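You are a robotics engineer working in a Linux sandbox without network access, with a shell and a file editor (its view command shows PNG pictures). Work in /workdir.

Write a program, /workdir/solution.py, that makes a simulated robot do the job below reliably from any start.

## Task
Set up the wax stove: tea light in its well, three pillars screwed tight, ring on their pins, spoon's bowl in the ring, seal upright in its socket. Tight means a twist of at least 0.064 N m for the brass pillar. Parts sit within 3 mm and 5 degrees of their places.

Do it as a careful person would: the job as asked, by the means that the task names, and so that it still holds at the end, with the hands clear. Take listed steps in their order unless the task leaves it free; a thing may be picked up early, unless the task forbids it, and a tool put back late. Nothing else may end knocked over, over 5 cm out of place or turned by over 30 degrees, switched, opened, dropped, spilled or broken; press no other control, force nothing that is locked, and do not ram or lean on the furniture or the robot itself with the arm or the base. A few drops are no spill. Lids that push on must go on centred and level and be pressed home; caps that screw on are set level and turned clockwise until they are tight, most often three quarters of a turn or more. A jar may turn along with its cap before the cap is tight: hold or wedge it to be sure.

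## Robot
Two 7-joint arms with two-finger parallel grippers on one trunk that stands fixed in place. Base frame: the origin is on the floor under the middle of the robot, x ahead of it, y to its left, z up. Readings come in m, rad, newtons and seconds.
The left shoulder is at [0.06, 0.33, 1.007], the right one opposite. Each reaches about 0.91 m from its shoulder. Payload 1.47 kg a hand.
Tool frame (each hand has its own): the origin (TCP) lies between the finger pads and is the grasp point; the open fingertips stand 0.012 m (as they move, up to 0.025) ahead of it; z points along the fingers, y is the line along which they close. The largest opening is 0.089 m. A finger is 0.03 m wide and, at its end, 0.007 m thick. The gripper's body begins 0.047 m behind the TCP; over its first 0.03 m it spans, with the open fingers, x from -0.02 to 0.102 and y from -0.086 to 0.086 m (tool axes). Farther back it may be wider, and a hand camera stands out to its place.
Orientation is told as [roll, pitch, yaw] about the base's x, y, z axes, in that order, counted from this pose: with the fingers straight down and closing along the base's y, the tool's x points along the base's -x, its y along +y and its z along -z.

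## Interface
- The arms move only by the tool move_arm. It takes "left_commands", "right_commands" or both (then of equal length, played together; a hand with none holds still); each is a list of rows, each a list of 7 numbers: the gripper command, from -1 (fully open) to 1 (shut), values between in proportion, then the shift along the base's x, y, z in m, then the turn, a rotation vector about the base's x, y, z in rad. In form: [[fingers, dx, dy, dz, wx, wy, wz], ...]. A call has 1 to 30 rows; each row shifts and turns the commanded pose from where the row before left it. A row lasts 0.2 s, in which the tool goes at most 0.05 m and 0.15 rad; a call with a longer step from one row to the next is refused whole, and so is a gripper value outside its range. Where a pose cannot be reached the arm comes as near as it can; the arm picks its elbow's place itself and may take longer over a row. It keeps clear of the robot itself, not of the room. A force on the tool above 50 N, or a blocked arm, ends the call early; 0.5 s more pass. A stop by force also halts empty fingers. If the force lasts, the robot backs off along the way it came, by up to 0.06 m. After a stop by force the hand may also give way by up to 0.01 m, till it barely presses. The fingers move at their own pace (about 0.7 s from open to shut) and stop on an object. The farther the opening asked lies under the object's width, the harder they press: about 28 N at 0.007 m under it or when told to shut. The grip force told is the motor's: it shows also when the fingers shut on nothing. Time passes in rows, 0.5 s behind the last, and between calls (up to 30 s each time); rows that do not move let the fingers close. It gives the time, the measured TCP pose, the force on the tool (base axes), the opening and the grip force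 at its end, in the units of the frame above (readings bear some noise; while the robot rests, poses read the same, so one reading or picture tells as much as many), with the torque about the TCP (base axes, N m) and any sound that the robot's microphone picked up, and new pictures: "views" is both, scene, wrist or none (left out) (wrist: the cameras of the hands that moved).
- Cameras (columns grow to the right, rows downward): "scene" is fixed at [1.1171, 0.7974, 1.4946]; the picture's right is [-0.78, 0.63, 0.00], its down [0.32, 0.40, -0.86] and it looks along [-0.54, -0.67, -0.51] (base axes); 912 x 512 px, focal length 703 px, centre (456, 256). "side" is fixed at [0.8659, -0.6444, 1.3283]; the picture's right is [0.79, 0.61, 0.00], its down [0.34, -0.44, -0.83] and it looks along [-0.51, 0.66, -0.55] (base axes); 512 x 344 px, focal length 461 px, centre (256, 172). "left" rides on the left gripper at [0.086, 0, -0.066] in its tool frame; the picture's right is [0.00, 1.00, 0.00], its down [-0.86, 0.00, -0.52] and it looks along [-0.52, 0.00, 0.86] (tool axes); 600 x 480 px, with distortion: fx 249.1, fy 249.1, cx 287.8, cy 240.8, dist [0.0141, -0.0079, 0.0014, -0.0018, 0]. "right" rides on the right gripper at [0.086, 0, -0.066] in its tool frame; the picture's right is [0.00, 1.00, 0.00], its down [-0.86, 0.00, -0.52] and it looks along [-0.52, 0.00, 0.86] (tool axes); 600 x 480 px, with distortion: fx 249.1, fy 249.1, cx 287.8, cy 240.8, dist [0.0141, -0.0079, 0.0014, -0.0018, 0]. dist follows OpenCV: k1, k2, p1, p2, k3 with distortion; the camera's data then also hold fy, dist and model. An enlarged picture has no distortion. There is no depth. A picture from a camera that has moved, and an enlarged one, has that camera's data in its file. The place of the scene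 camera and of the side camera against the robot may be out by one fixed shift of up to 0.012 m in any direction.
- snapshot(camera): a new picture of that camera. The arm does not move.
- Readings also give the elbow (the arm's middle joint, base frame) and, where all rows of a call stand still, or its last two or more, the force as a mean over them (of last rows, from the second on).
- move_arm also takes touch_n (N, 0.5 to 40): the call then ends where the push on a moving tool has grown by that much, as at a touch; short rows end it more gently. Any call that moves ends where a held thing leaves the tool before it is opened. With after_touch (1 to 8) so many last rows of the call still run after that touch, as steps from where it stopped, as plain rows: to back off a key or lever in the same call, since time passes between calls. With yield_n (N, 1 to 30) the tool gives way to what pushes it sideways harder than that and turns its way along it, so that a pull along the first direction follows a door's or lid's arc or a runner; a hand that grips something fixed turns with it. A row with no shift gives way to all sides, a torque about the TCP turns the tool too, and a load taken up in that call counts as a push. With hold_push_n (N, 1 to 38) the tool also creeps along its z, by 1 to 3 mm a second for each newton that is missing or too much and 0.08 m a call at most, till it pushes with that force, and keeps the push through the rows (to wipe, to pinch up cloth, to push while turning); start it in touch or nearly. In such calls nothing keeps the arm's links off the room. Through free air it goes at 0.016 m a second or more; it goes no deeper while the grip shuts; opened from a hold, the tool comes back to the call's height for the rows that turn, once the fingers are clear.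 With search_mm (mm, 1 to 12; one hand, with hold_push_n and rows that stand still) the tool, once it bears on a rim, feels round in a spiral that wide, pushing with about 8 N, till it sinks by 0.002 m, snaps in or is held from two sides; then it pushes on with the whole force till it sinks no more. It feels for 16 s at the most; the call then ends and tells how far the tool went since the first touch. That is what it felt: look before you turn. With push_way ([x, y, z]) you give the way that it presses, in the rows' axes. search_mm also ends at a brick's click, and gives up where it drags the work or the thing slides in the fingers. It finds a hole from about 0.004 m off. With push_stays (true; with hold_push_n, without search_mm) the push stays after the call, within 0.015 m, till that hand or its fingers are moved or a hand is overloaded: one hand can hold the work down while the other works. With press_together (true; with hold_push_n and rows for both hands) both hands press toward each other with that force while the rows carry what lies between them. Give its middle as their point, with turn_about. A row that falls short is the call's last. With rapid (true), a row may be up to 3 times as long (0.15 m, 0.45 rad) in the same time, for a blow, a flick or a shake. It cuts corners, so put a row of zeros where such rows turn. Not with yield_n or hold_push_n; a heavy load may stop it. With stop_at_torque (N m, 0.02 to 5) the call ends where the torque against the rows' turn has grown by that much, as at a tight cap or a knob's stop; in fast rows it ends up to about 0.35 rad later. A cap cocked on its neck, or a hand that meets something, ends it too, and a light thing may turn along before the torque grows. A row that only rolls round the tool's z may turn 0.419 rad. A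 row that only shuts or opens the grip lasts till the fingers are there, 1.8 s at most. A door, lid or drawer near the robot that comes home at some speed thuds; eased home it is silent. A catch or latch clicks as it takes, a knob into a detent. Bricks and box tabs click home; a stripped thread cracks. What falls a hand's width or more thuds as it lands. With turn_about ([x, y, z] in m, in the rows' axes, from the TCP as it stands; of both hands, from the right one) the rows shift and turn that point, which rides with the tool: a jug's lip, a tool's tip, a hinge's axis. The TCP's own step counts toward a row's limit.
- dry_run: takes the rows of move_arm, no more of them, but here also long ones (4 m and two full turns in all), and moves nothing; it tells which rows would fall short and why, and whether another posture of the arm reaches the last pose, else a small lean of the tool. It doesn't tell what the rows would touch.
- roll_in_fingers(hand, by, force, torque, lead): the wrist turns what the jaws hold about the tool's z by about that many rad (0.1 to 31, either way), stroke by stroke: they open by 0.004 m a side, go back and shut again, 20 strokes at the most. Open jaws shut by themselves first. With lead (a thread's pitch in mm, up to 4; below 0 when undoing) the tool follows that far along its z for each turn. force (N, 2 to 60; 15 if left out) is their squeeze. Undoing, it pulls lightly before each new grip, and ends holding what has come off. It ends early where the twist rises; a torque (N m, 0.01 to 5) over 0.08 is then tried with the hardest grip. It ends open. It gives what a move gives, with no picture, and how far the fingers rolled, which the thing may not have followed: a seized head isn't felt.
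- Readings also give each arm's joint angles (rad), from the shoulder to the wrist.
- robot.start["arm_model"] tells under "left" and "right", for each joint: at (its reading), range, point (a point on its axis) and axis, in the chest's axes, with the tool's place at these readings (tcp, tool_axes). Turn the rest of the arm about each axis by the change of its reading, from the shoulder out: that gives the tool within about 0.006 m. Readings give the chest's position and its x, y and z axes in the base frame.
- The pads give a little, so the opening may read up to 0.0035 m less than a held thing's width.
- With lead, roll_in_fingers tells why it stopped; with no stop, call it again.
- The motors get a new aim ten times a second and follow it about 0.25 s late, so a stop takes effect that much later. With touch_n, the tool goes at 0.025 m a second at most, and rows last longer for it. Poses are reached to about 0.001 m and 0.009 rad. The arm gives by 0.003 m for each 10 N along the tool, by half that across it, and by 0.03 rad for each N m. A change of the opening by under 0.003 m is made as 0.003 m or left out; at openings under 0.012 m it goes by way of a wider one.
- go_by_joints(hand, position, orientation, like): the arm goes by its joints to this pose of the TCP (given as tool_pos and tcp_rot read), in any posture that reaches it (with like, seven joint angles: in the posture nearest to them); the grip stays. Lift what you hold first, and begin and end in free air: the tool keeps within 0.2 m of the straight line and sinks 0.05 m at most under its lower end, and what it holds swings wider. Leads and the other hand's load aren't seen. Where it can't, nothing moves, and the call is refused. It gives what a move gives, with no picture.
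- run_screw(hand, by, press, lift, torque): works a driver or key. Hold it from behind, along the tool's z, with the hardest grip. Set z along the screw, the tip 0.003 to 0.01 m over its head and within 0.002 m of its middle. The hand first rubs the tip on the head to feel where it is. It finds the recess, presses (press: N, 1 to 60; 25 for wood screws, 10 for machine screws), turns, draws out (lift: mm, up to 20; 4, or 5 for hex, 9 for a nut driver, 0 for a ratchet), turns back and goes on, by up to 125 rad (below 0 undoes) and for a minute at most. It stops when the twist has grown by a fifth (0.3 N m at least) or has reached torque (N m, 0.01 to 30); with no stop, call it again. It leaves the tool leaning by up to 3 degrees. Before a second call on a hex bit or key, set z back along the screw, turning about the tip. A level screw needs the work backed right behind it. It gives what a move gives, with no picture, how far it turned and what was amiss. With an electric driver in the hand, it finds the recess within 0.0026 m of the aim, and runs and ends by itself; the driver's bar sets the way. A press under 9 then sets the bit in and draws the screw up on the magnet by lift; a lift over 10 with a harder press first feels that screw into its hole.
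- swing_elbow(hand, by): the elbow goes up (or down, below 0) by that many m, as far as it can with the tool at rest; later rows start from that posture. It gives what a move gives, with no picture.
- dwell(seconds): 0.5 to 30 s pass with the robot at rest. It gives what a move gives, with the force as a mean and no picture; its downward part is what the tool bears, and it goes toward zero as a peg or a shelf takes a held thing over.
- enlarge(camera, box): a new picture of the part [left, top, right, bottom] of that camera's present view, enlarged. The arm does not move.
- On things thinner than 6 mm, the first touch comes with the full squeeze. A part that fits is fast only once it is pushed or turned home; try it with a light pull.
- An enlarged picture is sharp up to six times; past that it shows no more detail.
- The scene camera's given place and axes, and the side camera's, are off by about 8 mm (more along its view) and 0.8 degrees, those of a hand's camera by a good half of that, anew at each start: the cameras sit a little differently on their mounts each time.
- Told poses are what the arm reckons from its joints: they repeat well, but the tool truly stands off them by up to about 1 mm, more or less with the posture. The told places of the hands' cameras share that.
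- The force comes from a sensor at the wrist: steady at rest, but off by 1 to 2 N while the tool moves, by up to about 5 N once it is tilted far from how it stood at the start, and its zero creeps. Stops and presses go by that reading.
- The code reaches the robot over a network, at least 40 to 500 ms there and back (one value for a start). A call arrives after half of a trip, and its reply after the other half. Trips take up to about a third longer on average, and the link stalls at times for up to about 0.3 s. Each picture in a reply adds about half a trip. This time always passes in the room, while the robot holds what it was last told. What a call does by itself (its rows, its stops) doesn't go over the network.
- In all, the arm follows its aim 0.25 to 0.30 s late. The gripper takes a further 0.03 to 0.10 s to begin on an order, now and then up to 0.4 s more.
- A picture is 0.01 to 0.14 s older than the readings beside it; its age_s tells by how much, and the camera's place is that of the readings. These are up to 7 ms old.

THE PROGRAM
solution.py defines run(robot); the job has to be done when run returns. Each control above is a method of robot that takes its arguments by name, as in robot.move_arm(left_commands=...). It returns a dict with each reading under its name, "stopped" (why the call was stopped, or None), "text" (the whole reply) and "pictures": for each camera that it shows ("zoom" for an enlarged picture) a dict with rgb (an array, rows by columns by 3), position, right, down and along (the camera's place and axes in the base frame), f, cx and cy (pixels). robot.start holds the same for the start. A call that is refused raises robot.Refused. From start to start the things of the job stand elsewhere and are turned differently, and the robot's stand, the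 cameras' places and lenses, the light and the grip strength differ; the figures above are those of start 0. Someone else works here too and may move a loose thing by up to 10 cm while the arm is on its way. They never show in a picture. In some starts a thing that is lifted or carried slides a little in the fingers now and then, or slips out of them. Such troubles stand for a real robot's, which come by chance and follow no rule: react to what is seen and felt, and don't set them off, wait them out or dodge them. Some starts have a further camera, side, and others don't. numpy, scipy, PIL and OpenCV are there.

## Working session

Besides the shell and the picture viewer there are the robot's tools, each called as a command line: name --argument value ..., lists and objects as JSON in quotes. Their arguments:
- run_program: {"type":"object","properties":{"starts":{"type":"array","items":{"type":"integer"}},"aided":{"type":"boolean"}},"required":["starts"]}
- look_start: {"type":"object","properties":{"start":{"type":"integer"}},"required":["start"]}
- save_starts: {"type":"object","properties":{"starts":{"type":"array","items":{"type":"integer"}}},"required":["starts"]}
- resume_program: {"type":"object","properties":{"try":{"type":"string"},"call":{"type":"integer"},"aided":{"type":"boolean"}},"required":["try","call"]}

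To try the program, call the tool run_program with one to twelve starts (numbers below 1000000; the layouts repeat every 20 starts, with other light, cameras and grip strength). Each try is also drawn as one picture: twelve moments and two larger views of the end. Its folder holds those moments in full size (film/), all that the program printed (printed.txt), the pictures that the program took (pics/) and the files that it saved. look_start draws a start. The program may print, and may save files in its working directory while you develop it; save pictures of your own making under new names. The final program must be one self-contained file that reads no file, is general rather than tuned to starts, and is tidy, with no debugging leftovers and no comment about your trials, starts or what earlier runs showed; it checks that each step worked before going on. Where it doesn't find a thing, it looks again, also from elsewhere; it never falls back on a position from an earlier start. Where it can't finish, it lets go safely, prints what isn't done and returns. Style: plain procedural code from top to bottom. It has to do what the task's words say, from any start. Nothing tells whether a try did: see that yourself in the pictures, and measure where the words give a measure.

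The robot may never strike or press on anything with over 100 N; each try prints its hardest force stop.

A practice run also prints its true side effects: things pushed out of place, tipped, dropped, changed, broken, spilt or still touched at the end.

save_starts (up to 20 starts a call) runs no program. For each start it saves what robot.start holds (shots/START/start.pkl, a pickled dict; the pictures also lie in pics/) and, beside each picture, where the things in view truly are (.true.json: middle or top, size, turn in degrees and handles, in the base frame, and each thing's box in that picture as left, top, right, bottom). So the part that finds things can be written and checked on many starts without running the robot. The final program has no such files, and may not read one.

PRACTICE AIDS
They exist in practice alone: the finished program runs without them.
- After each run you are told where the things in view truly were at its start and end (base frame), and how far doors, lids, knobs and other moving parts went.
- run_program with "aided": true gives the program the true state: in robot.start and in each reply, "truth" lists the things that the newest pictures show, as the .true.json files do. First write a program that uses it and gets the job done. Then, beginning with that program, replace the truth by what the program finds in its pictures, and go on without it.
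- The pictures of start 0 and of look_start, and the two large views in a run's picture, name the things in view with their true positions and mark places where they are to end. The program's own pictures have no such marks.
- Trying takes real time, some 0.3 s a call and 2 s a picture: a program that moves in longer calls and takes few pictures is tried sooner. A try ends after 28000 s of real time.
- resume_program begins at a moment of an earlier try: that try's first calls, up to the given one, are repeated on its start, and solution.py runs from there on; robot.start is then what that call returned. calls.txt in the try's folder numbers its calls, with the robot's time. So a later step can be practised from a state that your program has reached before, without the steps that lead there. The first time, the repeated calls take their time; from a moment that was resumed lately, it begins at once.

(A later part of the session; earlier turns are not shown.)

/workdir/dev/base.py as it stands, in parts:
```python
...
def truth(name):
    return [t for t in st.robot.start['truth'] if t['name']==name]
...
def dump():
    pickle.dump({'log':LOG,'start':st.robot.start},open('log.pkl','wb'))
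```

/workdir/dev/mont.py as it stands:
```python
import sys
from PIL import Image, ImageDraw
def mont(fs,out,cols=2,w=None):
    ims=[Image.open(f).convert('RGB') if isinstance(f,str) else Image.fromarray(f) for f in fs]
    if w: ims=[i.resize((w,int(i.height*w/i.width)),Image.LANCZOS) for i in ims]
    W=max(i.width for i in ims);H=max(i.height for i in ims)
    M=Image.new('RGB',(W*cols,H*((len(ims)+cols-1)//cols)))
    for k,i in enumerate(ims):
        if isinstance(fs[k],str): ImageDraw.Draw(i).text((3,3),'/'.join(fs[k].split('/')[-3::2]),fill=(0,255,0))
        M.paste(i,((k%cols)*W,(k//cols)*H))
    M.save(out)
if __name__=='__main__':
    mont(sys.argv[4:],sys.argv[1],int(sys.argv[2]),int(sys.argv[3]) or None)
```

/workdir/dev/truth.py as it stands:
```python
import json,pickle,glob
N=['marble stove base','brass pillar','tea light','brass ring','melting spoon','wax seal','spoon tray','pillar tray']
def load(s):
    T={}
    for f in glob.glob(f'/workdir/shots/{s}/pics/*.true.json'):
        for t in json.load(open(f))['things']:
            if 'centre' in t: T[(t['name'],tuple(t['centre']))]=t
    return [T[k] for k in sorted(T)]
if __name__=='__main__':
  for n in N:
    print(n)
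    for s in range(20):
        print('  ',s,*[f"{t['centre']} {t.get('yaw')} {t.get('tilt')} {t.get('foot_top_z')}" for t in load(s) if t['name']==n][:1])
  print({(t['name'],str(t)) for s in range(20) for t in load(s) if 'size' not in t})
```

run_program --starts '[5]' --aided true

```text
start 5: the program ran to its end; ended at 60 s after 58 calls; force stops 0; side effects: none; picture: runs/004_start5/film.png
truly, at the start (base frame, m): marble stove base middle [0.576, 0.025, 0.774], turned -15.0 degrees; tea light middle [0.689, 0.284, 0.768], turned 172.0 degrees; brass ring middle [0.583, -0.155, 0.783], turned -80.0 degrees; melting spoon middle [0.528, -0.331, 0.776], turned -89.0 degrees; wax seal middle [0.6, -0.344, 0.801], turned -151.0 degrees; brass pillar middle [0.599, 0.289, 0.796], turned -82.0 degrees; brass pillar middle [0.607, 0.234, 0.796], turned -82.0 degrees; brass pillar middle [0.614, 0.18, 0.796], turned -82.0 degrees; pillar tray middle [0.572, 0.23, 0.767], turned -82.0 degrees; spoon tray middle [0.563, -0.199, 0.772], turned -80.0 degrees; brush cap middle [0.75, -0.307, 0.768], turned 10.0 degrees
truly, at the end (base frame, m): marble stove base middle [0.576, 0.025, 0.774], turned -15.0 degrees; tea light middle [0.689, 0.284, 0.768], turned 172.0 degrees; brass ring middle [0.583, -0.155, 0.783], turned -80.0 degrees; melting spoon middle [0.528, -0.331, 0.776], turned -89.0 degrees; wax seal middle [0.6, -0.344, 0.801], turned -151.0 degrees; brass pillar middle [0.599, 0.289, 0.796], turned -82.0 degrees; brass pillar middle [0.607, 0.234, 0.796], turned -82.0 degrees; brass pillar middle [0.614, 0.18, 0.796], turned -82.0 degrees; spoon tray middle [0.563, -0.199, 0.772], turned -80.0 degrees; pillar tray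 middle [0.572, 0.23, 0.767], turned -82.0 degrees; brush cap middle [0.75, -0.307, 0.768], turned 10.0 degrees
634 0.0129 0.8942] err [ 1.  -0.9 -0.4] [-0.003  0.003  0.002] None t 13.6
   joints [0.965, 0.543, -0.508, 1.587, 0.291, 1.089, -1.991]
goto left [0.5759 0.0076 0.8942] err [-0.2 -0.1  0.6] [ 0.002 -0.004  0.001] None t 15.8
   joints [1.047, 0.62, -0.644, 1.52, 0.391, 1.131, -1.248]
goto left [0.5885 0.0128 0.8942] err [-0.3  1.3 -0. ] [-0.     0.003  0.002] None t 18.7
   joints [1.094, 0.7, -0.773, 1.463, 0.508, 1.189, -0.525]
goto left [0.5603 0.0404 0.9125] err [-0.2 -0.2 -0.2] [-0.001 -0.003  0.001] None t 20.5
   joints [1.318, 0.298, -0.845, 2.077, 0.632, 0.546, -0.728]
goto left [ 0.5757 -0.0338  0.9627] err [-0.4 -0.2  0.1] [ 0.007  0.004 -0.004] None t 23.7
   joints [1.026, 0.668, -0.639, 1.23, 0.384, 1.368, -1.166]
goto left [0.5898 0.0383 0.9323] err [ 0.8 -0.2 -0.1] [-0.004  0.     0.001] None t 26.2
   joints [0.634, 0.679, -0.419, 1.243, 0.606, 1.508, -2.217]
goto left [0.45 0.2  1.08] err [ 0.2  0.1 -0.6] [0.003 0.    0.   ] None t 29.3
goto left [0.33 0.42 1.08] err [ 0.3 -0.4  0.3] [0.003 0.    0.   ] None t 32.0
goto right [0.5587 0.0232 0.8942] err [ 0.3 -0.8  0.5] [ 0.    -0.002 -0.005] None t 35.9
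   joints [1.007, 0.595, -0.515, 1.508, 0.311, 1.119, -2.81]
goto right [0.5951 0.027  0.9323] err [-10.4  -0.9 -10.7] [ 0.014 -0.108  0.004] None t 39.0
   joints [0.651, 1.059, -0.368, 0.552, 0.426, 1.833, -2.775]
goto right [0.5136 0.0186 0.8976] err [ 0.4 -0.3  0.8] [ 0.001  0.007 -0.003] None t 41.4
   joints [1.34, 0.326, -0.684, 2.007, 0.065, 0.634, -2.58]
goto right [0.5626 0.0362 0.8942] err [-0.3  0.9 -0.8] [-0.005 -0.001  0.006] None t 44.6
   joints [1.098, 0.682, -0.649, 1.429, 0.421, 1.175, -2.056]
goto right [0.5747 0.0424 0.8942] err [-0.3 -0.3  0.8] [-0.002 -0.    -0.01 ] None t 46.9
   joints [1.138, 0.773, -0.771, 1.34, 0.538, 1.241, -1.297]
goto right [0.5876 0.038  0.8942] err [ 0.4 -0.1 -0.4] [-0.001 -0.001  0.004] None t 49.8
   joints [1.171, 0.871, -0.915, 1.276, 0.677, 1.307, -0.579]
goto right [0.5614 0.0085 0.9125] err [-1.5  0.7 -0.5] [ 0.006 -0.001  0.002] None t 51.5
   joints [1.468, 0.471, -0.986, 1.95, 0.843, 0.667, -0.846]
goto right [0.5717 0.0837 0.9627] err [ 1.9 -1.7  0.5] [-0.005 -0.004 -0.001] None t 54.6
   joints [1.075, 0.834, -0.771, 1.011, 0.539, 1.477, -1.203]
goto right [0.5907 0.0127 0.9323] err [-1.5  1.3  0.2] [0.007 0.001 0.006] None t 57.1
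   joints [0.712, 0.819, -0.513, 1.033, 0.705, 1.607, -2.211]
goto right [ 0.45 -0.2   1.08] err [ 0.7 -0.9 -0.5] [ 0.001 -0.004 -0.006] None t 59.7
```

```bash
cd /workdir; head -c 3800 runs/004_start5/printed.txt; ls runs/004_start5; python3 - <<'E'
import pickle,sys
sys.path.insert(0,'dev')
from mont import mont
L=pickle.load(open('runs/004_start5/log.pkl','rb'))['log']
mont([p['rgb'] for p in L[:16]],'dev/m.png',4,400)
E
```

```text
{'stopped': None, 'text': 'left hand would fall short: row 2, 3, 4 (row 2: the arm is stretched; short by 0.185 m and 0.0 rad; another posture of the arm reaches the last pose)', 'left hand would fall short': 'row 2, 3, 4 (row 2: the arm is stretched; short by 0.185 m and 0.0 rad; another posture of the arm reaches the last pose)', 'truth': [{'name': 'marble stove base', 'centre': [0.576, 0.025, 0.774], 'size': [0.2, 0.1, 0.03], 'yaw': -15.0, 'tilt': 0, 'foot_top_z': [0.759, 0.789]}, {'name': 'tea light', 'centre': [0.689, 0.284, 0.768], 'size': [0.038, 0.038, 0.016], 'yaw': 172.0, 'tilt': 0, 'foot_top_z': [0.759, 0.776]}, {'name': 'brass ring', 'centre': [0.583, -0.155, 0.783], 'size': [0.077, 0.077, 0.007], 'yaw': -80.0, 'tilt': 0, 'foot_top_z': [0.779, 0.786]}, {'name': 'melting spoon', 'centre': [0.528, -0.331, 0.776], 'size': [0.127, 0.042, 0.022], 'yaw': -89.0, 'tilt': 15, 'foot_top_z': [0.749, 0.804]}, {'name': 'wax seal', 'centre': [0.6, -0.344, 0.801], 'size': [0.025, 0.025, 0.084], 'yaw': -151.0, 'tilt': 0, 'foot_top_z': [0.759, 0.843]}, {'name': 'brass pillar', 'centre': [0.599, 0.289, 0.796], 'size': [0.012, 0.012, 0.056], 'yaw': -82.0, 'tilt': 0, 'foot_top_z': [0.767, 0.824]}, {'name': 'brass pillar', 'centre': [0.607, 0.234, 0.796], 'size': [0.012, 0.012, 0.056], 'yaw': -82.0, 'tilt': 0, 'foot_top_z': [0.767, 0.824]}, {'name':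 'brass pillar', 'centre': [0.614, 0.18, 0.796], 'size': [0.012, 0.012, 0.056], 'yaw': -82.0, 'tilt': 0, 'foot_top_z': [0.767, 0.824]}, {'name': 'pillar tray', 'centre': [0.572, 0.23, 0.767], 'size': [0.18, 0.16, 0.016], 'yaw': -82.0, 'tilt': 0, 'foot_top_z': [0.759, 0.775]}, {'name': 'spoon tray', 'centre': [0.563, -0.199, 0.772], 'size': [0.18, 0.16, 0.026], 'yaw': -80.0, 'tilt': 0, 'foot_top_z': [0.759, 0.785]}, {'name': 'brush cap', 'centre': [0.75, -0.307, 0.768], 'size': [0.016, 0.013, 0.045], 'yaw': 10.0, 'tilt': 91, 'foot_top_z': [0.758, 0.778]}], 'pictures': {}}
{'stopped': None, 'text': 'every row is in reach', 'every row is in reach': '', 'truth': [{'name': 'marble stove base', 'centre': [0.576, 0.025, 0.774], 'size': [0.2, 0.1, 0.03], 'yaw': -15.0, 'tilt': 0, 'foot_top_z': [0.759, 0.789]}, {'name': 'tea light', 'centre': [0.689, 0.284, 0.768], 'size': [0.038, 0.038, 0.016], 'yaw': 172.0, 'tilt': 0, 'foot_top_z': [0.759, 0.776]}, {'name': 'brass ring', 'centre': [0.583, -0.155, 0.783], 'size': [0.077, 0.077, 0.007], 'yaw': -80.0, 'tilt': 0, 'foot_top_z': [0.779, 0.786]}, {'name': 'melting spoon', 'centre': [0.528, -0.331, 0.776], 'size': [0.127, 0.042, 0.022], 'yaw': -89.0, 'tilt': 15, 'foot_top_z': [0.749, 0.804]}, {'name': 'wax seal', 'centre': [0.6, -0.344, 0.801], 'size': [0.025, 0.025, 0.084], 'yaw': -151.0, 'tilt': 0, 'foot_top_z': [0.759, 0.843]}, {'name': 'brass pillar', 'centre': [0.599, 0.289, 0.796], 'size': [0.012, 0.012, 0.056], 'yaw': -82.0, 'tilt': 0, 'foot_top_z': [0.767, 0.824]}, {'name': 'brass pillar', 'centre': [0.607, 0.234, 0.796], 'size': [0.012, 0.012, 0.056], 'yaw': -82.0, 'tilt': 0, 'foot_top_z': [0.767, 0.824]}, {'name': 'brass pillar', 'centre': [0.614, 0.18, 0.796], 'size': [0.012, 0.012, 0.056], 'yaw': -82.0, 'tilt': 0, 'foot_top_z':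 [0.767, 0.824]}, {'name': 'pillar tray', 'centre': [0.572, 0.23, 0.767], 'size': [0.18, 0.16, 0.016], 'yaw': -82.0, 'tilt': 0, 'foot_top_z': [0.759, 0.775]}, {'name': 'spoon tray', 'centre': [0.563, -0.199, 0.772], 'size': [0.18, 0.16, 0.026], 'yaw': -80.0, 'tilt': 0, 'foot_top_z': [0.759, 0.785]}, {'name': 'brush cap', 'centre': [0.75, -0.307, 0.768], 'size': [0.016, 0.013, 0.045], 'yaw': 10.0, 'tilt': 91, 'foot_top_z': [0.758, 0.778]}], 'pictures': {}}
goto right [ 0.33 -0.42  1.08] err [-0.5 -0.4  0. ] [ 0.003  0.002 -0.004] None t 2.5
goto left [0.5586 0.0256 0.8942] err [-0.2  0.1  0.2] [ 0.004 -0.    -0.003] None t 4.4
calls.txt
film
film.png
log.pkl
pics
printed.txt
solution.py
```

View /workdir/dev/m.png

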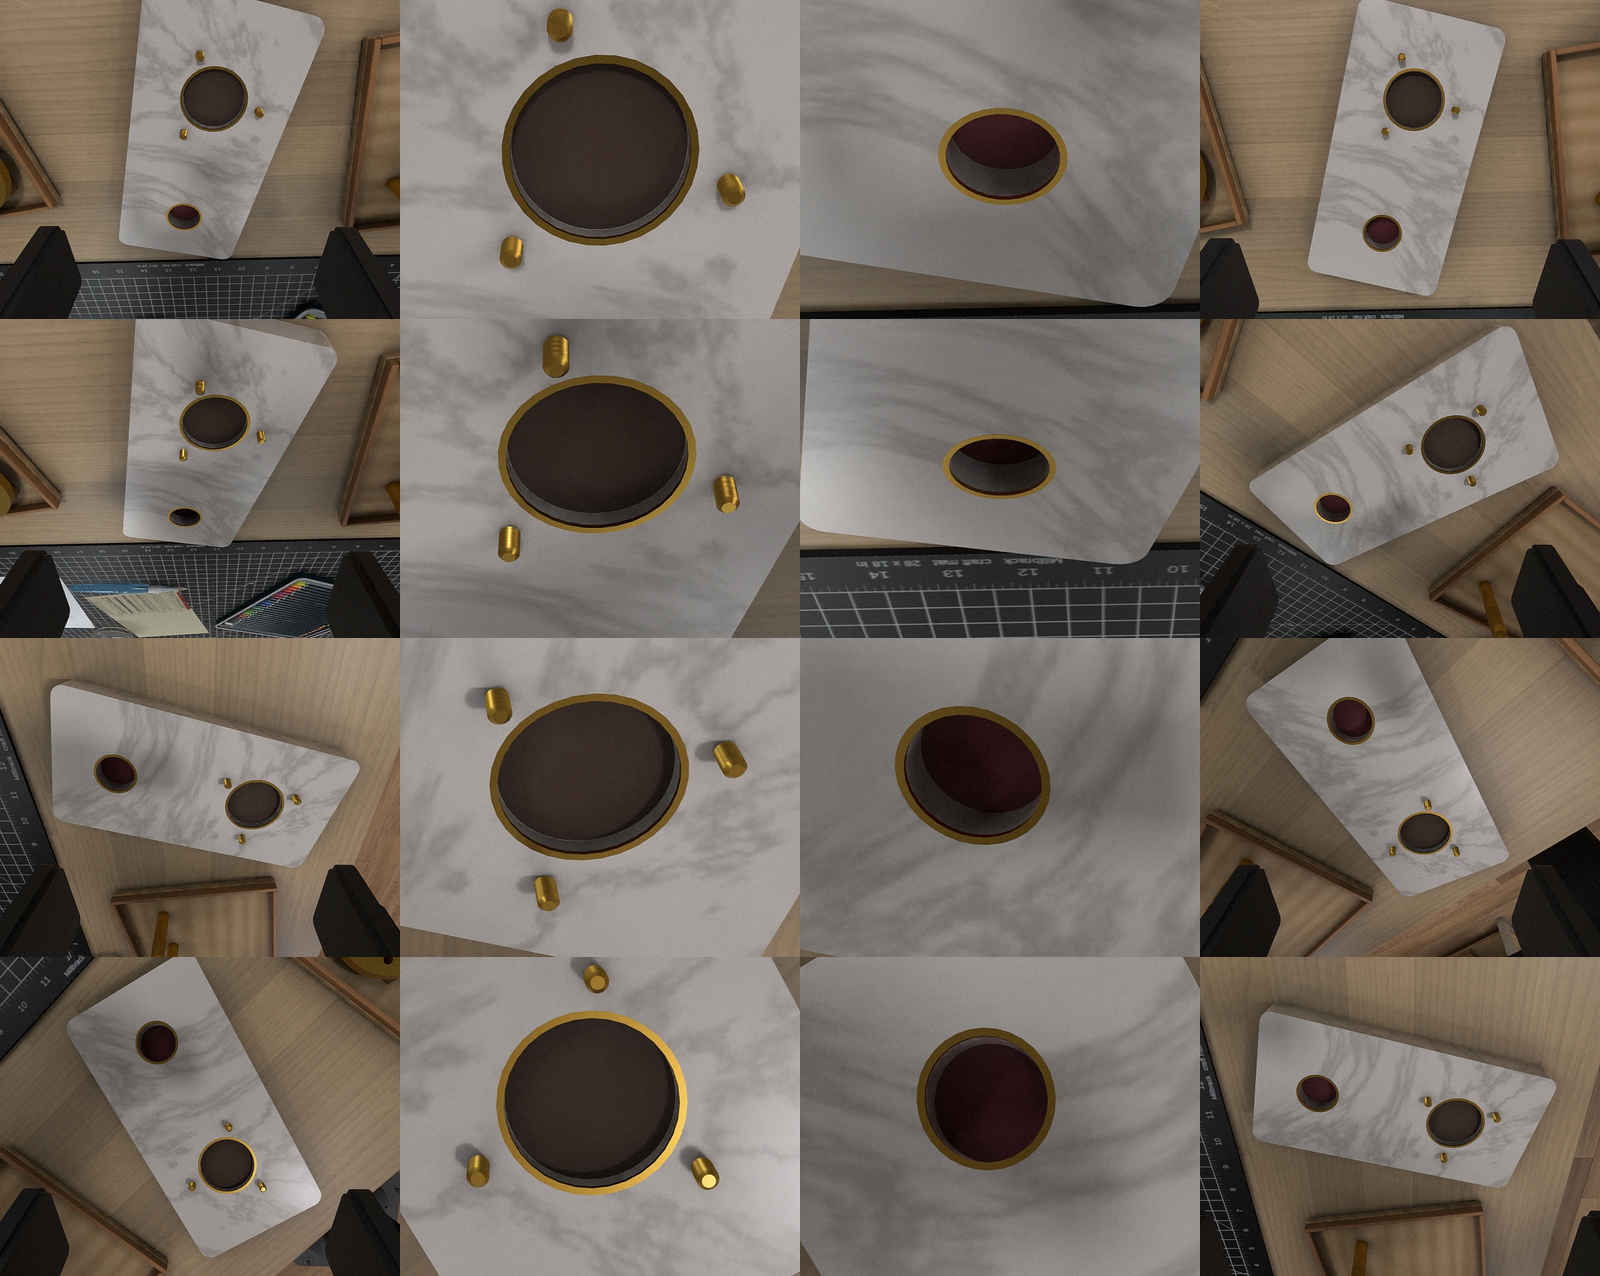

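```bash
cd /workdir; cat > dev/geo1.py <<'E'
import pickle,sys,numpy as np,cv2
from scipy.spatial.transform import Rotation as Rot
from scipy.optimize import least_squares
from scipy.ndimage import map_coordinates
D=pickle.load(open(sys.argv[1]+'/log.pkl','rb')); L=D['log']
b=[t for t in D['start']['truth'] if t['name']=='marble stove base'][0]
def cam(p,x):
    M=np.array([p['right'],p['down'],p['along']]); U,_,V=np.linalg.svd(M); M=U@V
    return p['position']+M.T@x[:3], Rot.from_rotvec(x[3:6]).as_matrix()@M
def proj(p,x,P):
    C,M=cam(p,x); Q=(P-C)@M.T
    return Q[:,:2]/Q[:,2:]*p['f']+[p['cx']-0.5,p['cy']-0.5]
def W(pose,P): return P@Rot.from_euler('xyz',pose[3:6]).as_matrix().T+pose[:3]
for p in L:
    im=p['rgb'].astype(np.float32); p['F']=cv2.GaussianBlur(im[...,2]-0.5*(im[...,0]-im[...,2]),(0,0),0.8)
pose0=np.r_[np.array(b['centre'])+[0,0,0.015],0,0,np.radians(b['yaw'])]
g0=np.array([-0.04,0.0,0.0225,0.06,0,0.0157,0.1,0.05])
th=np.linspace(0,2*np.pi,60,endpoint=False); U=np.c_[np.cos(th),np.sin(th),0*th]
def model(g):
    s=np.linspace(-0.8,0.8,16)
    P=[U*g[2]+[g[0],g[1],0],U*g[5]+[g[3],g[4],0]];N=[U,U]
    for k in (-1,1):
        P+=[np.c_[k*g[6]+0*s,s*g[7],0*s],np.c_[s*g[6],k*g[7]+0*s,0*s]];N+=[np.tile([-k,0,0],(16,1)),np.tile([0,-k,0],(16,1))]
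    return np.vstack(P),np.vstack(N).astype(float)
# blob init
def blobs(p):
    F=p['F']; m=(F<0.45*np.percentile(F,90)).astype(np.uint8)
    cs,_=cv2.findContours(m,cv2.RETR_LIST,cv2.CHAIN_APPROX_NONE); out=[]
    for c in cs:
        if len(c)<60: continue
        e=cv2.fitEllipse(c); A=np.pi*e[1][0]*e[1][1]/4
        if abs(cv2.contourArea(c)/A-1)<0.03 and A>600: out.append((A,e[0]))
    return out
obs=[]
for i,p in enumerate(L):
    if p['tag']!='base': continue
    B=blobs(p); uv=proj(p,np.zeros(6),W(pose0,np.array([[g0[0],0,0],[g0[3],0,0]])))
    for k in range(2):
        d=[np.linalg.norm(uv[k]-c) for A,c in B]
        if d and min(d)<45: obs.append((i,k,np.array(B[np.argmin(d)][1])))
H={'left':0,'right':1}
def un(x): return x[:12].reshape(2,6),x[12:18],x[18:26]
def r1(x):
    c,pose,g=un(x)
    return np.r_[np.concatenate([proj(L[i],c[H[L[i]['hand']]],W(pose,np.array([[g[3*k],0,0]])))[0]-uv for i,k,uv in obs]),(x-x0)[15:17]*1000,(x-x0)[:12]*10,(x-x0)[12:14]*1000,(x-x0)[18:]*10]
x0=np.r_[np.zeros(12),pose0,g0]; x=least_squares(r1,x0,loss='soft_l1').x
print(len(obs),np.round(x*1000,1),np.std(r1(x)))
x=np.r_[x,np.zeros(6*len(L))]
stations={}
for i,p in enumerate(L): p['st']=stations.setdefault((p['hand'],tuple(np.round(p['position'],3))),len(stations))
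x=np.r_[x[:26],np.zeros(6*len(stations))]
def camx(x,p): return x[:12].reshape(2,6)[H[p['hand']]]+x[26:].reshape(-1,6)[p['st']]
for rng in (3,1.5,1,0.6):
    E=[]; P,N=model(x[18:26]); pose=x[12:18]
    for p in L:
        cx=camx(x,p); a=proj(p,cx,W(pose,P)); T=np.cross(N,[0,0,1]); t=proj(p,cx,W(pose,P+T*1e-4))-a; nn=proj(p,cx,W(pose,P+N*1e-4))-a
        n=np.c_[t[:,1],-t[:,0]]; n/=np.linalg.norm(n,axis=1)[:,None]; n*=np.sign((n*nn).sum(1))[:,None]
        sc=p['f']/np.linalg.norm(p['position']-pose[:3])/1000
        s=np.arange(-rng*sc-1,rng*sc+1.1,0.5)
        Q=a[:,None]+n[:,None]*s[None,:,None]
        V=map_coordinates(p['F'],[Q[...,1],Q[...,0]],order=1,cval=np.nan); G=V[:,2:]-V[:,:-2]
        ok=np.isfinite(G).all(1); G=np.nan_to_num(G); j=G.argmax(1); ok&=(j>0)&(j<G.shape[1]-1)&(G.max(1)>8)
        Cb=Rot.from_euler('xyz',pose[3:6]).as_matrix().T@(p['position']-pose[:3])
        ok[120:]&=(((Cb-P)*N).sum(1)>0.005)[120:]
        j=np.clip(j,1,G.shape[1]-2); r=np.arange(len(j)); d=0.5*(G[r,j-1]-G[r,j+1])/(G[r,j-1]-2*G[r,j]+G[r,j+1]-1e-9)
        tgt=a+n*(s[j+1]+d*0.5)[:,None]
        E.append((ok,n,tgt,sc))
    def r2(x,parts=False):
        P,N=model(x[18:26]); Pw=W(x[12:18],P)
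        R=[(((proj(p,camx(x,p),Pw)-tgt)*n).sum(1)/sc)[ok] for p,(ok,n,tgt,sc) in zip(L,E)]
        if parts: return R
        return np.r_[np.concatenate(R)/0.1,(x[26:].reshape(-1,6)/[2e-4,2e-4,2e-4,5e-4,5e-4,5e-4]).ravel()*0.5,(x[24:26]-[.1,.05])*1e5*0]
    x=least_squares(r2,x,loss='soft_l1',x_scale=1e-3,max_nfev=12).x
    print(rng,np.round([np.median(abs(r)) for r in r2(x,True)],3))
np.set_printoptions(suppress=True,linewidth=150)
print('cams',np.round(x[:12].reshape(2,6)*1000,2));print('pose',np.round(x[12:18]*1000,2),np.degrees(x[17]));print('g',np.round(x[18:26]*1000,2))
print(np.round(x[26:].reshape(-1,6)*1000,2))
pickle.dump((x,stations),open('dev/geo1.pkl','wb'))
for h in H:
    o=[np.array(p['R']).T@(p['position']-p['tool']) for p in L if p['hand']==h]; print(h,np.mean(o,0)*1000,np.std(o,0)*1000)
E
time python3 dev/geo1.py runs/004_start5
```

```text
36 [ 1.800e+00  2.400e+00  5.200e+00 -6.200e+00  6.100e+00 -6.400e+00
 -1.200e+00 -2.200e+00  5.700e+00 -9.600e+00 -8.400e+00 -7.100e+00
  5.760e+02  2.510e+01  7.811e+02 -0.000e+00 -3.000e-01 -2.637e+02
 -4.370e+01  0.000e+00  2.250e+01  5.890e+01  0.000e+00  1.570e+01
  1.000e+02  5.000e+01] 1.1359933684496035
3 [0.224 0.151 0.296 0.087 0.253 0.257 0.253 0.172 0.093 0.104 0.092 0.106
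 0.073 0.038 0.133 0.144 0.054 0.241 0.098 0.3   0.141 0.322 0.48  0.133
 0.129 0.151 0.196 0.057 0.141 0.149 0.836 0.838 0.138 0.073]
1.5 [0.152 0.243 0.343 0.042 0.096 0.061 0.052 0.049 0.037 0.047 0.049 0.053
 0.05  0.042 0.051 0.041 0.033 0.125 0.18  0.312 0.074 0.06  0.036 0.034
 0.091 0.061 0.044 0.031 0.057 0.085 0.727 0.865 0.064 0.06 ]
1 [0.155 0.257 0.352 0.034 0.084 0.057 0.052 0.043 0.032 0.044 0.05  0.043
 0.044 0.038 0.053 0.031 0.03  0.14  0.192 0.319 0.069 0.054 0.032 0.042
 0.077 0.059 0.03  0.03  0.055 0.068 0.694 0.673 0.061 0.063]
0.6 [0.154 0.243 0.324 0.044 0.092 0.061 0.046 0.049 0.041 0.045 0.049 0.055
 0.052 0.046 0.05  0.047 0.044 0.137 0.197 0.313 0.074 0.056 0.028 0.04
 0.078 0.07  0.027 0.035 0.063 0.065 0.331 0.312 0.071 0.068]
cams [[ 1.59 -0.02 10.59  3.94  5.81  0.04]
 [ 0.04 -3.46 10.58 -4.2  -3.86  0.8 ]]
pose [ 575.64   25.34  782.33    1.53    0.62 -257.73] -14.766641434126075
g [-41.94   0.04  21.17  57.82   0.02  14.57  99.82  49.95]
[[ 0.64 -0.39  0.21  0.52 -2.03 -1.37]
 [ 0.73 -0.14 -0.27 -0.37 -0.51 -0.09]
 [ 0.68 -0.13  0.33  0.72 -0.09 -0.14]
 [ 0.13  0.5   0.03 -0.22 -0.65  0.59]
 [-0.3   0.43 -0.09  0.38  0.24  0.83]
 [-0.39  0.69  0.09 -0.87 -0.6  -1.05]
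 [-0.63 -0.15 -0.39 -0.56  1.05  0.67]
 [-0.61 -0.31 -0.17 -0.36  0.35  0.07]
 [-0.66 -0.29  0.03 -0.14  0.14 -0.04]
 [ 0.14  0.18  0.34  1.16  1.11 -0.  ]
 [ 0.3   0.04 -0.11  0.03  0.35  0.03]
 [ 0.29 -0.3  -0.45 -5.25  3.23  1.24]
 [-0.03 -0.69 -0.04 -1.15 -1.77 -0.42]
 [-0.78 -0.89 -1.04 -0.28 -0.33 -0.16]
 [-0.69 -1.03 -0.9   1.13 -0.21 -0.17]
 [-0.32  0.26 -0.06 -2.71  0.41 -1.3 ]
 [ 0.14  0.36  0.22  0.1   0.36 -0.15]
 [ 0.84  0.59  0.48  0.48 -0.77  0.22]
 [ 0.18  1.21  0.04  0.6  -0.58  0.04]
 [ 0.38  0.01  0.47  1.14  0.37  0.92]
 [-0.2   0.12  0.42  0.42  0.54 -0.04]]
left [ 87.05364574   0.21459947 -65.8435775 ] [0.67898199 0.91322746 0.28648048]
right [ 87.66584819   0.61901451 -67.10353449] [0.61992094 1.30094179 0.54887211]
real	0m17.304s
user	0m22.762s
sys	0m0.424s
```

```bash
cd /workdir; python3 - <<'E'
import pickle,numpy as np
from scipy.spatial.transform import Rotation as Rot
np.set_printoptions(suppress=True,linewidth=200,precision=4)
D=pickle.load(open('runs/004_start5/log.pkl','rb'));L=D['log']
Mn=np.array([[0,1,0],[-0.856,0,-0.5172],[-0.5172,0,0.856]])
for h in ('left','right'): print({k:v for k,v in D['start']['pictures'][h].items() if k!='rgb'},D['start'][h+'_tool_pos'])
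for p in L:
    M=np.array([p['right'],p['down'],p['along']]); Rt=M.T@Mn
    print(p['hand'][0],p['tag'],p['position'],p['along'],p['f'],p['cx'],p['cy'],p['rgb'].shape[0],np.round(Rt.T@(p['position']-p['tool'])*1000,1),np.round(Rot.from_matrix(Rt.T@p['R']).as_rotvec()*1000,1))
E
head -20 runs/004_start5/calls.txt | cut -c1-200
```

```text
{'position': array([0.3438, 0.167 , 1.084 ]), 'right': array([-0.0014,  1.    , -0.0006]), 'down': array([0.856 , 0.0015, 0.5169]), 'along': array([ 0.5169,  0.0002, -0.856 ]), 'f': 249.1, 'cx': 287.8, 'cy': 240.8, 'fy': 249.1, 'dist': array([ 0.0141, -0.0079,  0.0014, -0.0018,  0.    ]), 'model': 'radial', 'age_s': 0.096} [0.4317, 0.1674, 1.018]
{'position': array([ 0.3297, -0.2006,  1.0936]), 'right': array([-0.0009,  1.    , -0.0001]), 'down': array([0.8556, 0.0009, 0.5178]), 'along': array([ 0.5178,  0.0004, -0.8556]), 'f': 249.1, 'cx': 287.8, 'cy': 240.8, 'fy': 249.1, 'dist': array([ 0.0141, -0.0079,  0.0014, -0.0018,  0.    ]), 'model': 'radial', 'age_s': 0.078} [0.4167, -0.2023, 1.0264]
l base [0.4704 0.028  0.9598] [ 0.5182 -0.0176 -0.8551] 418.2 300.8 241.3 479 [ 87.9  -0.8 -65.5] [-2.9  1.6  1.1]
l well [0.4702 0.028  0.9601] [ 0.5191 -0.0184 -0.8545] 1215.6 237.6 497.1 479 [ 88.1  -0.8 -65.9] [-3.7  2.7  1.1]
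l sock [0.4703 0.028  0.9601] [ 0.5193 -0.0184 -0.8544] 1494.8 388.1 -60.8 479 [ 88.   -0.8 -66. ] [-3.8  2.9  1.3]
l base [0.5335 0.0255 1.0214] [ 0.1783 -0.0084 -0.9839] 491.9 298.5 242.4 479 [ 87.1  -0.6 -65.6] [-0.8  0.9  0.2]
l base [0.4103 0.0301 0.9351] [ 0.7459 -0.0229 -0.6657] 459.9 301.1 239.5 479 [ 87.3  -0.7 -66.4] [0.6 0.9 2.9]
l well [0.4103 0.0301 0.9352] [ 0.7459 -0.0229 -0.6657] 1282.0 236.9 436.3 479 [ 87.2  -0.7 -66.4] [0.6 0.9 2.9]
l sock [0.4103 0.0301 0.9352] [ 0.7459 -0.023  -0.6656] 1493.1 376.2 34.7 479 [ 87.2  -0.7 -66.4] [0.4 0.9 2.9]
l base [ 0.5013 -0.0483  0.96  ] [ 0.3698  0.3565 -0.858 ] 418.2 296.5 239.7 479 [ 87.6   0.4 -65.9] [-0.7 -0.   0.2]
l base [ 0.5739 -0.0795  0.9604] [ 0.0052  0.5179 -0.8554] 418.2 299.0 241.3 479 [ 86.9   1.2 -65.7] [ 0.3 -1.  -0.1]
l well [ 0.5738 -0.0794  0.9603] [ 0.0055  0.5179 -0.8554] 1403.5 5.7 179.3 479 [ 86.9   1.3 -65.6] [ 0.5 -1.1 -1. ]
l sock [ 0.5737 -0.0793  0.9604] [ 0.0056  0.5178 -0.8554] 1491.5 710.0 339.8 479 [ 86.8   1.3 -65.7] [ 0.6 -1.1 -1.2]
l base [ 0.6489 -0.0467  0.9597] [-0.3725  0.3607 -0.8551] 415.2 298.2 242.9 479 [ 85.8   1.2 -65.6] [ 0.7 -0.5 -0.2]
l base [0.5974 0.002  1.0068] [-0.1005  0.0989 -0.99  ] 459.9 300.2 239.5 479 [ 86.1   1.3 -66.1] [0.3 1.  2.4]
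l well [0.5975 0.0019 1.0069] [-0.1005  0.0993 -0.99  ] 1494.3 154.6 -19.2 479 [ 86.3   1.2 -66.1] [0.1 1.2 2.2]
l sock [0.5975 0.0019 1.0068] [-0.1006  0.0994 -0.99  ] 1491.5 489.6 573.4 479 [ 86.2   1.2 -66.1] [0.1 1.4 2.1]
l base [ 0.5743 -0.1212  1.0281] [-0.0015  0.522  -0.8529] 583.0 302.1 242.7 479 [ 86.8   0.8 -65.8] [ 1.4 -1.3  2.8]
l base [0.551  0.0004 1.0266] [ 0.1028  0.0961 -0.9901] 500.3 297.6 240.4 479 [ 87.3   0.2 -65.5] [-0.   0.7  1.1]
r base [0.4722 0.0157 0.9626] [ 0.517   0.0512 -0.8545] 418.2 297.4 243.0 479 [ 86.9   1.9 -68.2] [-0.5  0.8  1.5]
r well [0.4722 0.0158 0.9627] [ 0.517   0.0512 -0.8545] 1216.4 186.2 492.1 479 [ 86.8   2.  -68.3] [-0.5  0.8  1.6]
r sock [0.4722 0.0158 0.9626] [ 0.5169  0.0511 -0.8546] 1494.8 424.0 -43.2 479 [ 86.9   2.  -68.1] [-0.7  0.6  1.6]
r base [0.5206 0.0206 1.0107] [ 0.248   0.03   -0.9683] 474.4 301.3 245.1 479 [ 87.2   1.7 -66.9] [ 0.1 -0.   0.9]
r base [0.4114 0.0102 0.9374] [ 0.7387  0.0756 -0.6699] 460.0 299.3 241.3 479 [ 87.2   2.4 -67.1] [-0.8  0.3  2.3]
r well [0.4115 0.0102 0.9373] [ 0.7385  0.0754 -0.6701] 1295.3 192.1 435.9 479 [ 87.2   2.3 -66.9] [-1.1  0.   2.4]
r sock [0.4115 0.0102 0.9373] [ 0.7385  0.0753 -0.6701] 1493.1 411.9 40.9 479 [ 87.2   2.3 -66.9] [-1.1 -0.   2.3]
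r base [0.4948 0.0943 0.961 ] [ 0.3994 -0.3339 -0.8538] 416.9 299.8 238.9 479 [ 88.2   0.9 -68. ] [-1.2  0.   1.5]
r base [0.5681 0.1303 0.9616] [ 0.0355 -0.5189 -0.8541] 418.2 298.2 243.0 479 [ 88.2  -0.3 -66.9] [0.1 1.4 4.3]
r well [0.5679 0.1303 0.9615] [ 0.0357 -0.5187 -0.8542] 1325.2 592.6 334.0 479 [ 88.2  -0.4 -66.8] [-0.2  1.2  5.1]
r sock [0.5679 0.1303 0.9615] [ 0.0357 -0.5186 -0.8542] 1489.9 -72.2 142.7 479 [ 88.2  -0.4 -66.8] [-0.2  1.1  5.2]
r base [0.6446 0.1047 0.9607] [-0.3405 -0.3905 -0.8554] 416.7 300.7 240.5 479 [ 87.5  -1.4 -67. ] [-0.6  1.1  2.6]
r base [0.5962 0.0497 1.008 ] [-0.0934 -0.1035 -0.9902] 458.1 296.5 240.4 479 [ 87.7   0.1 -66.9] [ 1.9  1.4 -0.3]
r well [0.5962 0.0501 1.0079] [-0.0939 -0.1039 -0.9901] 1491.5 561.0 106.7 479 [ 87.9  -0.1 -66.8] [1.5 2.  0.1]
r sock [0.5962 0.0502 1.008 ] [-0.0938 -0.1041 -0.9901] 1489.9 -48.4 405.6 479 [ 88.   -0.1 -66.8] [1.6 2.1 0.3]
r base [0.5659 0.171  1.0296] [ 0.0407 -0.5192 -0.8537] 582.8 305.6 247.5 479 [ 89.1  -0.9 -66.8] [-1.9 -0.7  1.9]
r base [0.5481 0.0488 1.0282] [ 0.1083 -0.0861 -0.9903] 502.4 301.5 235.4 479 [ 87.2   0.8 -66.8] [-0.9  0.3 -2.1]
1 0.1 s dry_run
2 0.4 s dry_run
3 2.5 s move_arm
4 4.4 s move_arm
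5 4.6 s enlarge
6 5.0 s enlarge
7 5.3 s enlarge
8 7.5 s move_arm
9 7.8 s enlarge
10 10.5 s move_arm
11 10.7 s enlarge
12 11.0 s enlarge
13 11.3 s enlarge
14 13.6 s move_arm
15 13.8 s enlarge
16 15.8 s move_arm
17 16.0 s enlarge
18 16.4 s enlarge
19 16.7 s enlarge
20 18.7 s move_arm
```

```bash
cd /workdir; cat > dev/geo2.py <<'E'
exec(open('dev/geo1.py').read().split("x=np.r_[x,np.zeros(6*len(L))]")[0])
np.set_printoptions(suppress=True,linewidth=170,precision=2)
g=np.array([-0.042,0,0.0212,0.058,0,0.0146,0.1,0.05]); P,N=model(g)
xx=x.copy(); out=[]
for p in L:
  if p['tag']!='base': continue
  cx=xx[:12].reshape(2,6)[H[p['hand']]].copy(); pose=xx[12:18]
  for rng in (4,3,2,1,0.6,0.6):
    a=proj(p,cx,W(pose,P)); T=np.cross(N,[0,0,1]); t=proj(p,cx,W(pose,P+T*1e-4))-a; nn=proj(p,cx,W(pose,P+N*1e-4))-a
    n=np.c_[t[:,1],-t[:,0]]; n/=np.linalg.norm(n,axis=1)[:,None]; n*=np.sign((n*nn).sum(1))[:,None]
    sc=p['f']/np.linalg.norm(p['position']-pose[:3])/1000
    s=np.arange(-rng*sc-1,rng*sc+1.1,0.5)
    Q=a[:,None]+n[:,None]*s[None,:,None]
    V=map_coordinates(p['F'],[Q[...,1],Q[...,0]],order=1,cval=np.nan); G=V[:,2:]-V[:,:-2]
    ok=np.isfinite(G).all(1); G=np.nan_to_num(G); j=G.argmax(1); ok&=(j>0)&(j<G.shape[1]-1)&(G.max(1)>8)
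    Cb=Rot.from_euler('xyz',pose[3:6]).as_matrix().T@(p['position']-pose[:3])
    ok[120:]&=(((Cb-P)*N).sum(1)>0.005)[120:]
    j=np.clip(j,1,G.shape[1]-2); r=np.arange(len(j)); d=0.5*(G[r,j-1]-G[r,j+1])/(G[r,j-1]-2*G[r,j]+G[r,j+1]-1e-9)
    tgt=a+n*(s[j+1]+d*0.5)[:,None]
    f=lambda c:(((proj(p,c,W(pose,P))-tgt)*n).sum(1)/sc)[ok]/0.1
    cx=least_squares(f,cx,loss='soft_l1',x_scale=1e-3).x
  C,M=cam(p,cx); Rb=Rot.from_euler('xyz',pose[3:6]).as_matrix()
  out.append((p,Rb.T@(C-pose[:3]),M@Rb))
  print(p['hand'][0],cx*1000,np.median(abs(f(cx)))*0.1,ok.sum())
def res(x,h,parts=False):
    R=[]
    for p,Cb,Mb in out:
        if p['hand']!=h: continue
        C,M=cam(p,x[:6]); Rb=Rot.from_euler('xyz',x[9:12]).as_matrix()
        R.append(np.r_[(C+M.T@Mb@(-Cb)-x[6:9])*1000,Rot.from_matrix(M.T@Mb@Rb.T).as_rotvec()*1000])
    return np.array(R) if parts else (np.array(R)*[1,1,1,.2,.2,.2]).ravel()
for h in H:
    s=least_squares(res,np.r_[np.zeros(6),pose0],args=(h,),x_scale=1e-3)
    print(h,s.x*1000);print(res(s.x,h,True))
E
python3 dev/geo2.py runs/004_start5 | tail -n +6
```

```text
l [ 3.12 -0.5  11.76  2.84  8.65 -4.95] 0.0479843634992698 168
l [ 2.55 -0.12 11.18  4.29  7.25 -5.66] 0.04707969531216669 182
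l [ 3.12 -1.   11.77  5.61 10.77 -3.38] 0.0790563996814656 164
l [ 2.1   0.32 11.36  1.9   9.53 -3.66] 0.05387034840189833 159
l [ 1.42 -0.04 11.06  2.41  8.94 -3.94] 0.039618234893580184 168
l [ 1.2  -1.1  10.69  2.82  8.85 -4.51] 0.05409451657943645 163
l [ 0.67 -0.83 11.2   2.92  5.37 -5.89] 0.05360475486114019 183
l [ 2.17 -0.24 11.34  3.58 10.12 -4.77] 0.04707074646005793 168
l [ 2.16  0.44 11.28  2.12  9.19 -5.54] 0.04810914877666518 184
r [ 0.33 -4.83 11.21 -6.72  1.05 -4.14] 0.07098150727095913 168
r [ 0.05 -4.31 11.41 -4.28 -4.24 -5.4 ] 0.07578729296134507 183
r [ 0.11 -5.18 10.31 -3.63  1.04 -2.54] 0.059212491580023674 151
r [ 0.12 -3.31 11.36 -7.47 -1.93 -6.3 ] 0.06744978300480346 144
r [ 1.06 -3.86 11.6  -2.56 -0.92 -4.46] 0.07713568762124585 168
r [ 1.93 -3.71 11.71 -3.08 -1.83 -4.59] 0.06721654933025677 168
r [ 0.68 -2.41 11.39 -4.09 -4.48 -5.03] 0.07248830838479343 175
r [ 1.68 -4.09 11.7  -2.14 -0.42 -3.45] 0.07372108258620294 168
r [ 0.11 -3.25 11.85 -2.87 -2.66 -5.17] 0.07443264662734948 184
left [   1.67   -0.75   10.67    3.56    5.75    0.16  575.18   24.58  781.52    0.8     0.47 -257.9 ]
[[ 0.18 -0.31  0.46 -1.17 -1.21  0.04]
 [-0.04  0.04 -0.05 -0.52  0.25  0.15]
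 [-0.1   0.2   0.18 -0.21  1.5   0.27]
 [-0.07  0.08 -0.2   1.09 -0.8  -0.61]
 [-0.01 -0.04 -0.34  0.15  0.08 -0.67]
 [-0.19  0.1  -0.14 -0.61  0.18 -0.23]
 [ 0.1   0.    0.14  0.36 -0.92  0.1 ]
 [ 0.17 -0.21 -0.11 -0.97  0.63  0.65]
 [-0.03  0.15  0.07  1.88  0.28  0.3 ]]
right [   0.33   -3.19    8.99   -4.24   -5.76    2.46  576.31   26.31  783.63    0.96   -0.73 -255.4 ]
[[ 0.26  0.23  0.48  1.85 -1.54  0.84]
 [ 0.16 -0.5   0.11 -1.26  0.55 -0.34]
 [-0.17  0.54 -0.26 -0.02  1.37  0.07]
 [-0.09 -0.04 -0.11 -3.82 -1.    1.16]
 [-0.11 -0.09 -0.12  0.89  0.26  0.1 ]
 [-0.13  0.22 -0.05  0.22  0.15 -0.26]
 [ 0.45 -0.3  -0.26 -0.86  0.42 -0.73]
 [-0.23 -0.06 -0.05  1.38 -0.64 -0.5 ]
 [-0.14 -0.    0.27  1.61  0.42 -0.34]]
```

```bash
cd /workdir
cat > dev/eng.py <<'E'
import numpy as np, cv2
from scipy.spatial.transform import Rotation
from scipy.optimize import least_squares
from scipy.ndimage import map_coordinates

X, Y, Z = np.eye(3)
DOWN = np.diag([-1.0, 1.0, -1.0])
def unit(v):
    v=np.asarray(v,float); return v/(np.linalg.norm(v,axis=-1,keepdims=True)+1e-12)
def turn(v): return Rotation.from_rotvec(v).as_matrix()
def rotvec(R): return Rotation.from_matrix(R).as_rotvec()
def frame(p=(0,0,0),R=np.eye(3)):
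    T=np.eye(4); T[:3,:3]=R; T[:3,3]=p; return T
def apply(T,P): return np.asarray(P)@T[:3,:3].T+T[:3,3]
inv=np.linalg.inv
LENS=frame([0.086,0,-0.066],np.array([[0,1,0],[-0.8559,0,-0.5172],[-0.5172,0,0.8559]]).T)
LENS[:3,:3]=turn(rotvec(LENS[:3,:3]))
def channels(rgb):
    im=cv2.GaussianBlur(rgb.astype(np.float32),(0,0),0.9)
    r,g,b=np.moveaxis(np.log(im+8),2,0)
    R,G,B=np.moveaxis(im,2,0)
    top=np.percentile(G,90)
    return dict(yellow=g-b,red=r-g,light=(r+g+b)/3,warm=r-b,marble=(B-0.5*(R-B))/top)
def project(view,P):
    Q=(np.asarray(P)-view['T'][:3,3])@view['T'][:3,:3]
    return Q[...,:2]/np.maximum(Q[...,2:],1e-3)*view['f']+view['c']
def sample(img,uv):
    return map_coordinates(img,[uv[...,1],uv[...,0]],order=1,cval=np.nan)
def lathe(profile,at=(0,0,0),n=48):
    a=np.linspace(0,2*np.pi,n,endpoint=False)
    return np.vstack([np.c_[r*np.cos(a),r*np.sin(a),np.full(n,h)] for r,h in profile])+at
def hull(view,P):
    uv=project(view,P); i=cv2.convexHull(uv.astype(np.float32),returnPoints=False)[:,0]
    return i,uv[i]
def outline(view,T,P,spacing=5.0):
    i,uv=hull(view,apply(T,P)); i=np.r_[i,i[0]]; d=np.diff(np.vstack([uv,uv[:1]]),axis=0)
    s=np.r_[0,np.cumsum(np.linalg.norm(d,axis=1))]
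    t=np.linspace(0,s[-1],int(np.clip(s[-1]/spacing,12,120)),endpoint=False)+1e-3
    k=np.searchsorted(s,t)-1; w=((t-s[k])/(s[k+1]-s[k]))[:,None]
    return P[i[k]]*(1-w)+P[i[k+1]]*w, unit(d[k][:,::-1]*[1,-1])
def covered(view,P,uv,margin=0.0):
    h=hull(view,P)[1]; n=unit((np.roll(h,-1,0)-h)[:,::-1]*[1,-1])
    return ((uv@n.T-(h*n).sum(1))<margin).all(1)
def find_edges(view,img,Pw,n,reach,least):
    uv=project(view,Pw); scale=view['f']/np.median((Pw-view['T'][:3,3])@view['T'][:3,2])
    half=int(reach*scale)+3; s=np.arange(-half,half+1.0)
    V=sample(img,uv[:,None]+n[:,None]*s[:,None]); G=V[:,:-2]-V[:,2:]
    inside=np.isfinite(G).all(1); G=np.nan_to_num(G)
    peak=(G[:,1:-1]>=G[:,:-2])&(G[:,1:-1]>G[:,2:])
    j=(G[:,1:-1]*peak*(1-0.5*(s[2:-2]/half)**2)).argmax(1)+1; r=np.arange(len(j))
    off=s[j+1]+0.5*(G[r,j-1]-G[r,j+1])/np.minimum(G[r,j-1]-2*G[r,j]+G[r,j+1],-1e-9)
    return uv+n*off[:,None],inside&(G[r,j]>least)&peak[r,j-1],inside,off/scale
E
cat > dev/geo3.py <<'E'
import sys,pickle; sys.path.insert(0,'dev')
from eng import *
np.set_printoptions(suppress=True,linewidth=170,precision=2)
D=pickle.load(open('runs/004_start5/log.pkl','rb')); L=D['log']
mount={'left':np.array([1.67,-.75,10.67,3.56,5.75,.16])/1e3,'right':np.array([.33,-3.19,8.99,-4.24,-5.76,2.46])/1e3}
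B={'left':frame([.57518,.02458,.78152],turn([0,0,-.2579])),'right':frame([.57631,.02631,.78363],turn([0,0,-.2554]))}
def mk(p):
    M=turn(rotvec(np.array([p['right'],p['down'],p['along']]).T)); m=mount[p['hand']]
    T=inv(B[p['hand']])@frame(p['position'],M)@frame(m[:3],turn(-m[3:]))
    return dict(T=T,f=p['f'],c=np.array([p['cx'],p['cy']])-.5,ch=channels(p['rgb']),rgb=p['rgb'],tag=p['tag'],key=(p['hand'],tuple(np.round(p['position']/4,3))))
V=[mk(p) for p in L]
def ortho(v,z,x0,x1,y0,y1,res):
    xs,ys=np.meshgrid(np.arange(x0,x1,res),np.arange(y1,y0,-res)); uv=project(v,np.stack([xs,ys,0*xs+z],-1)).astype(np.float32)
    return cv2.remap(v['rgb'],uv[...,0],uv[...,1],cv2.INTER_CUBIC)
def model(g):
    M=[lathe([(g[0],0)],[-.042,0,0]),lathe([(g[1],0)],[g[2],0,0])]
    for k in range(3): M.append(lathe([(g[3],0),(g[3],g[4]),(g[5],g[6])],[-.042+g[7+2*k]*np.cos(g[8+2*k]),g[7+2*k]*np.sin(g[8+2*k]),0],n=24))
    return M
if __name__=='__main__':
  from mont import mont
  mont([ortho(v,0,-.082,-.002,-.04,.04,.0002) for v in V if v['tag']=='well'][:4],'dev/m.png',4)
E
python3 dev/geo3.py
```

```text
(no output)
```

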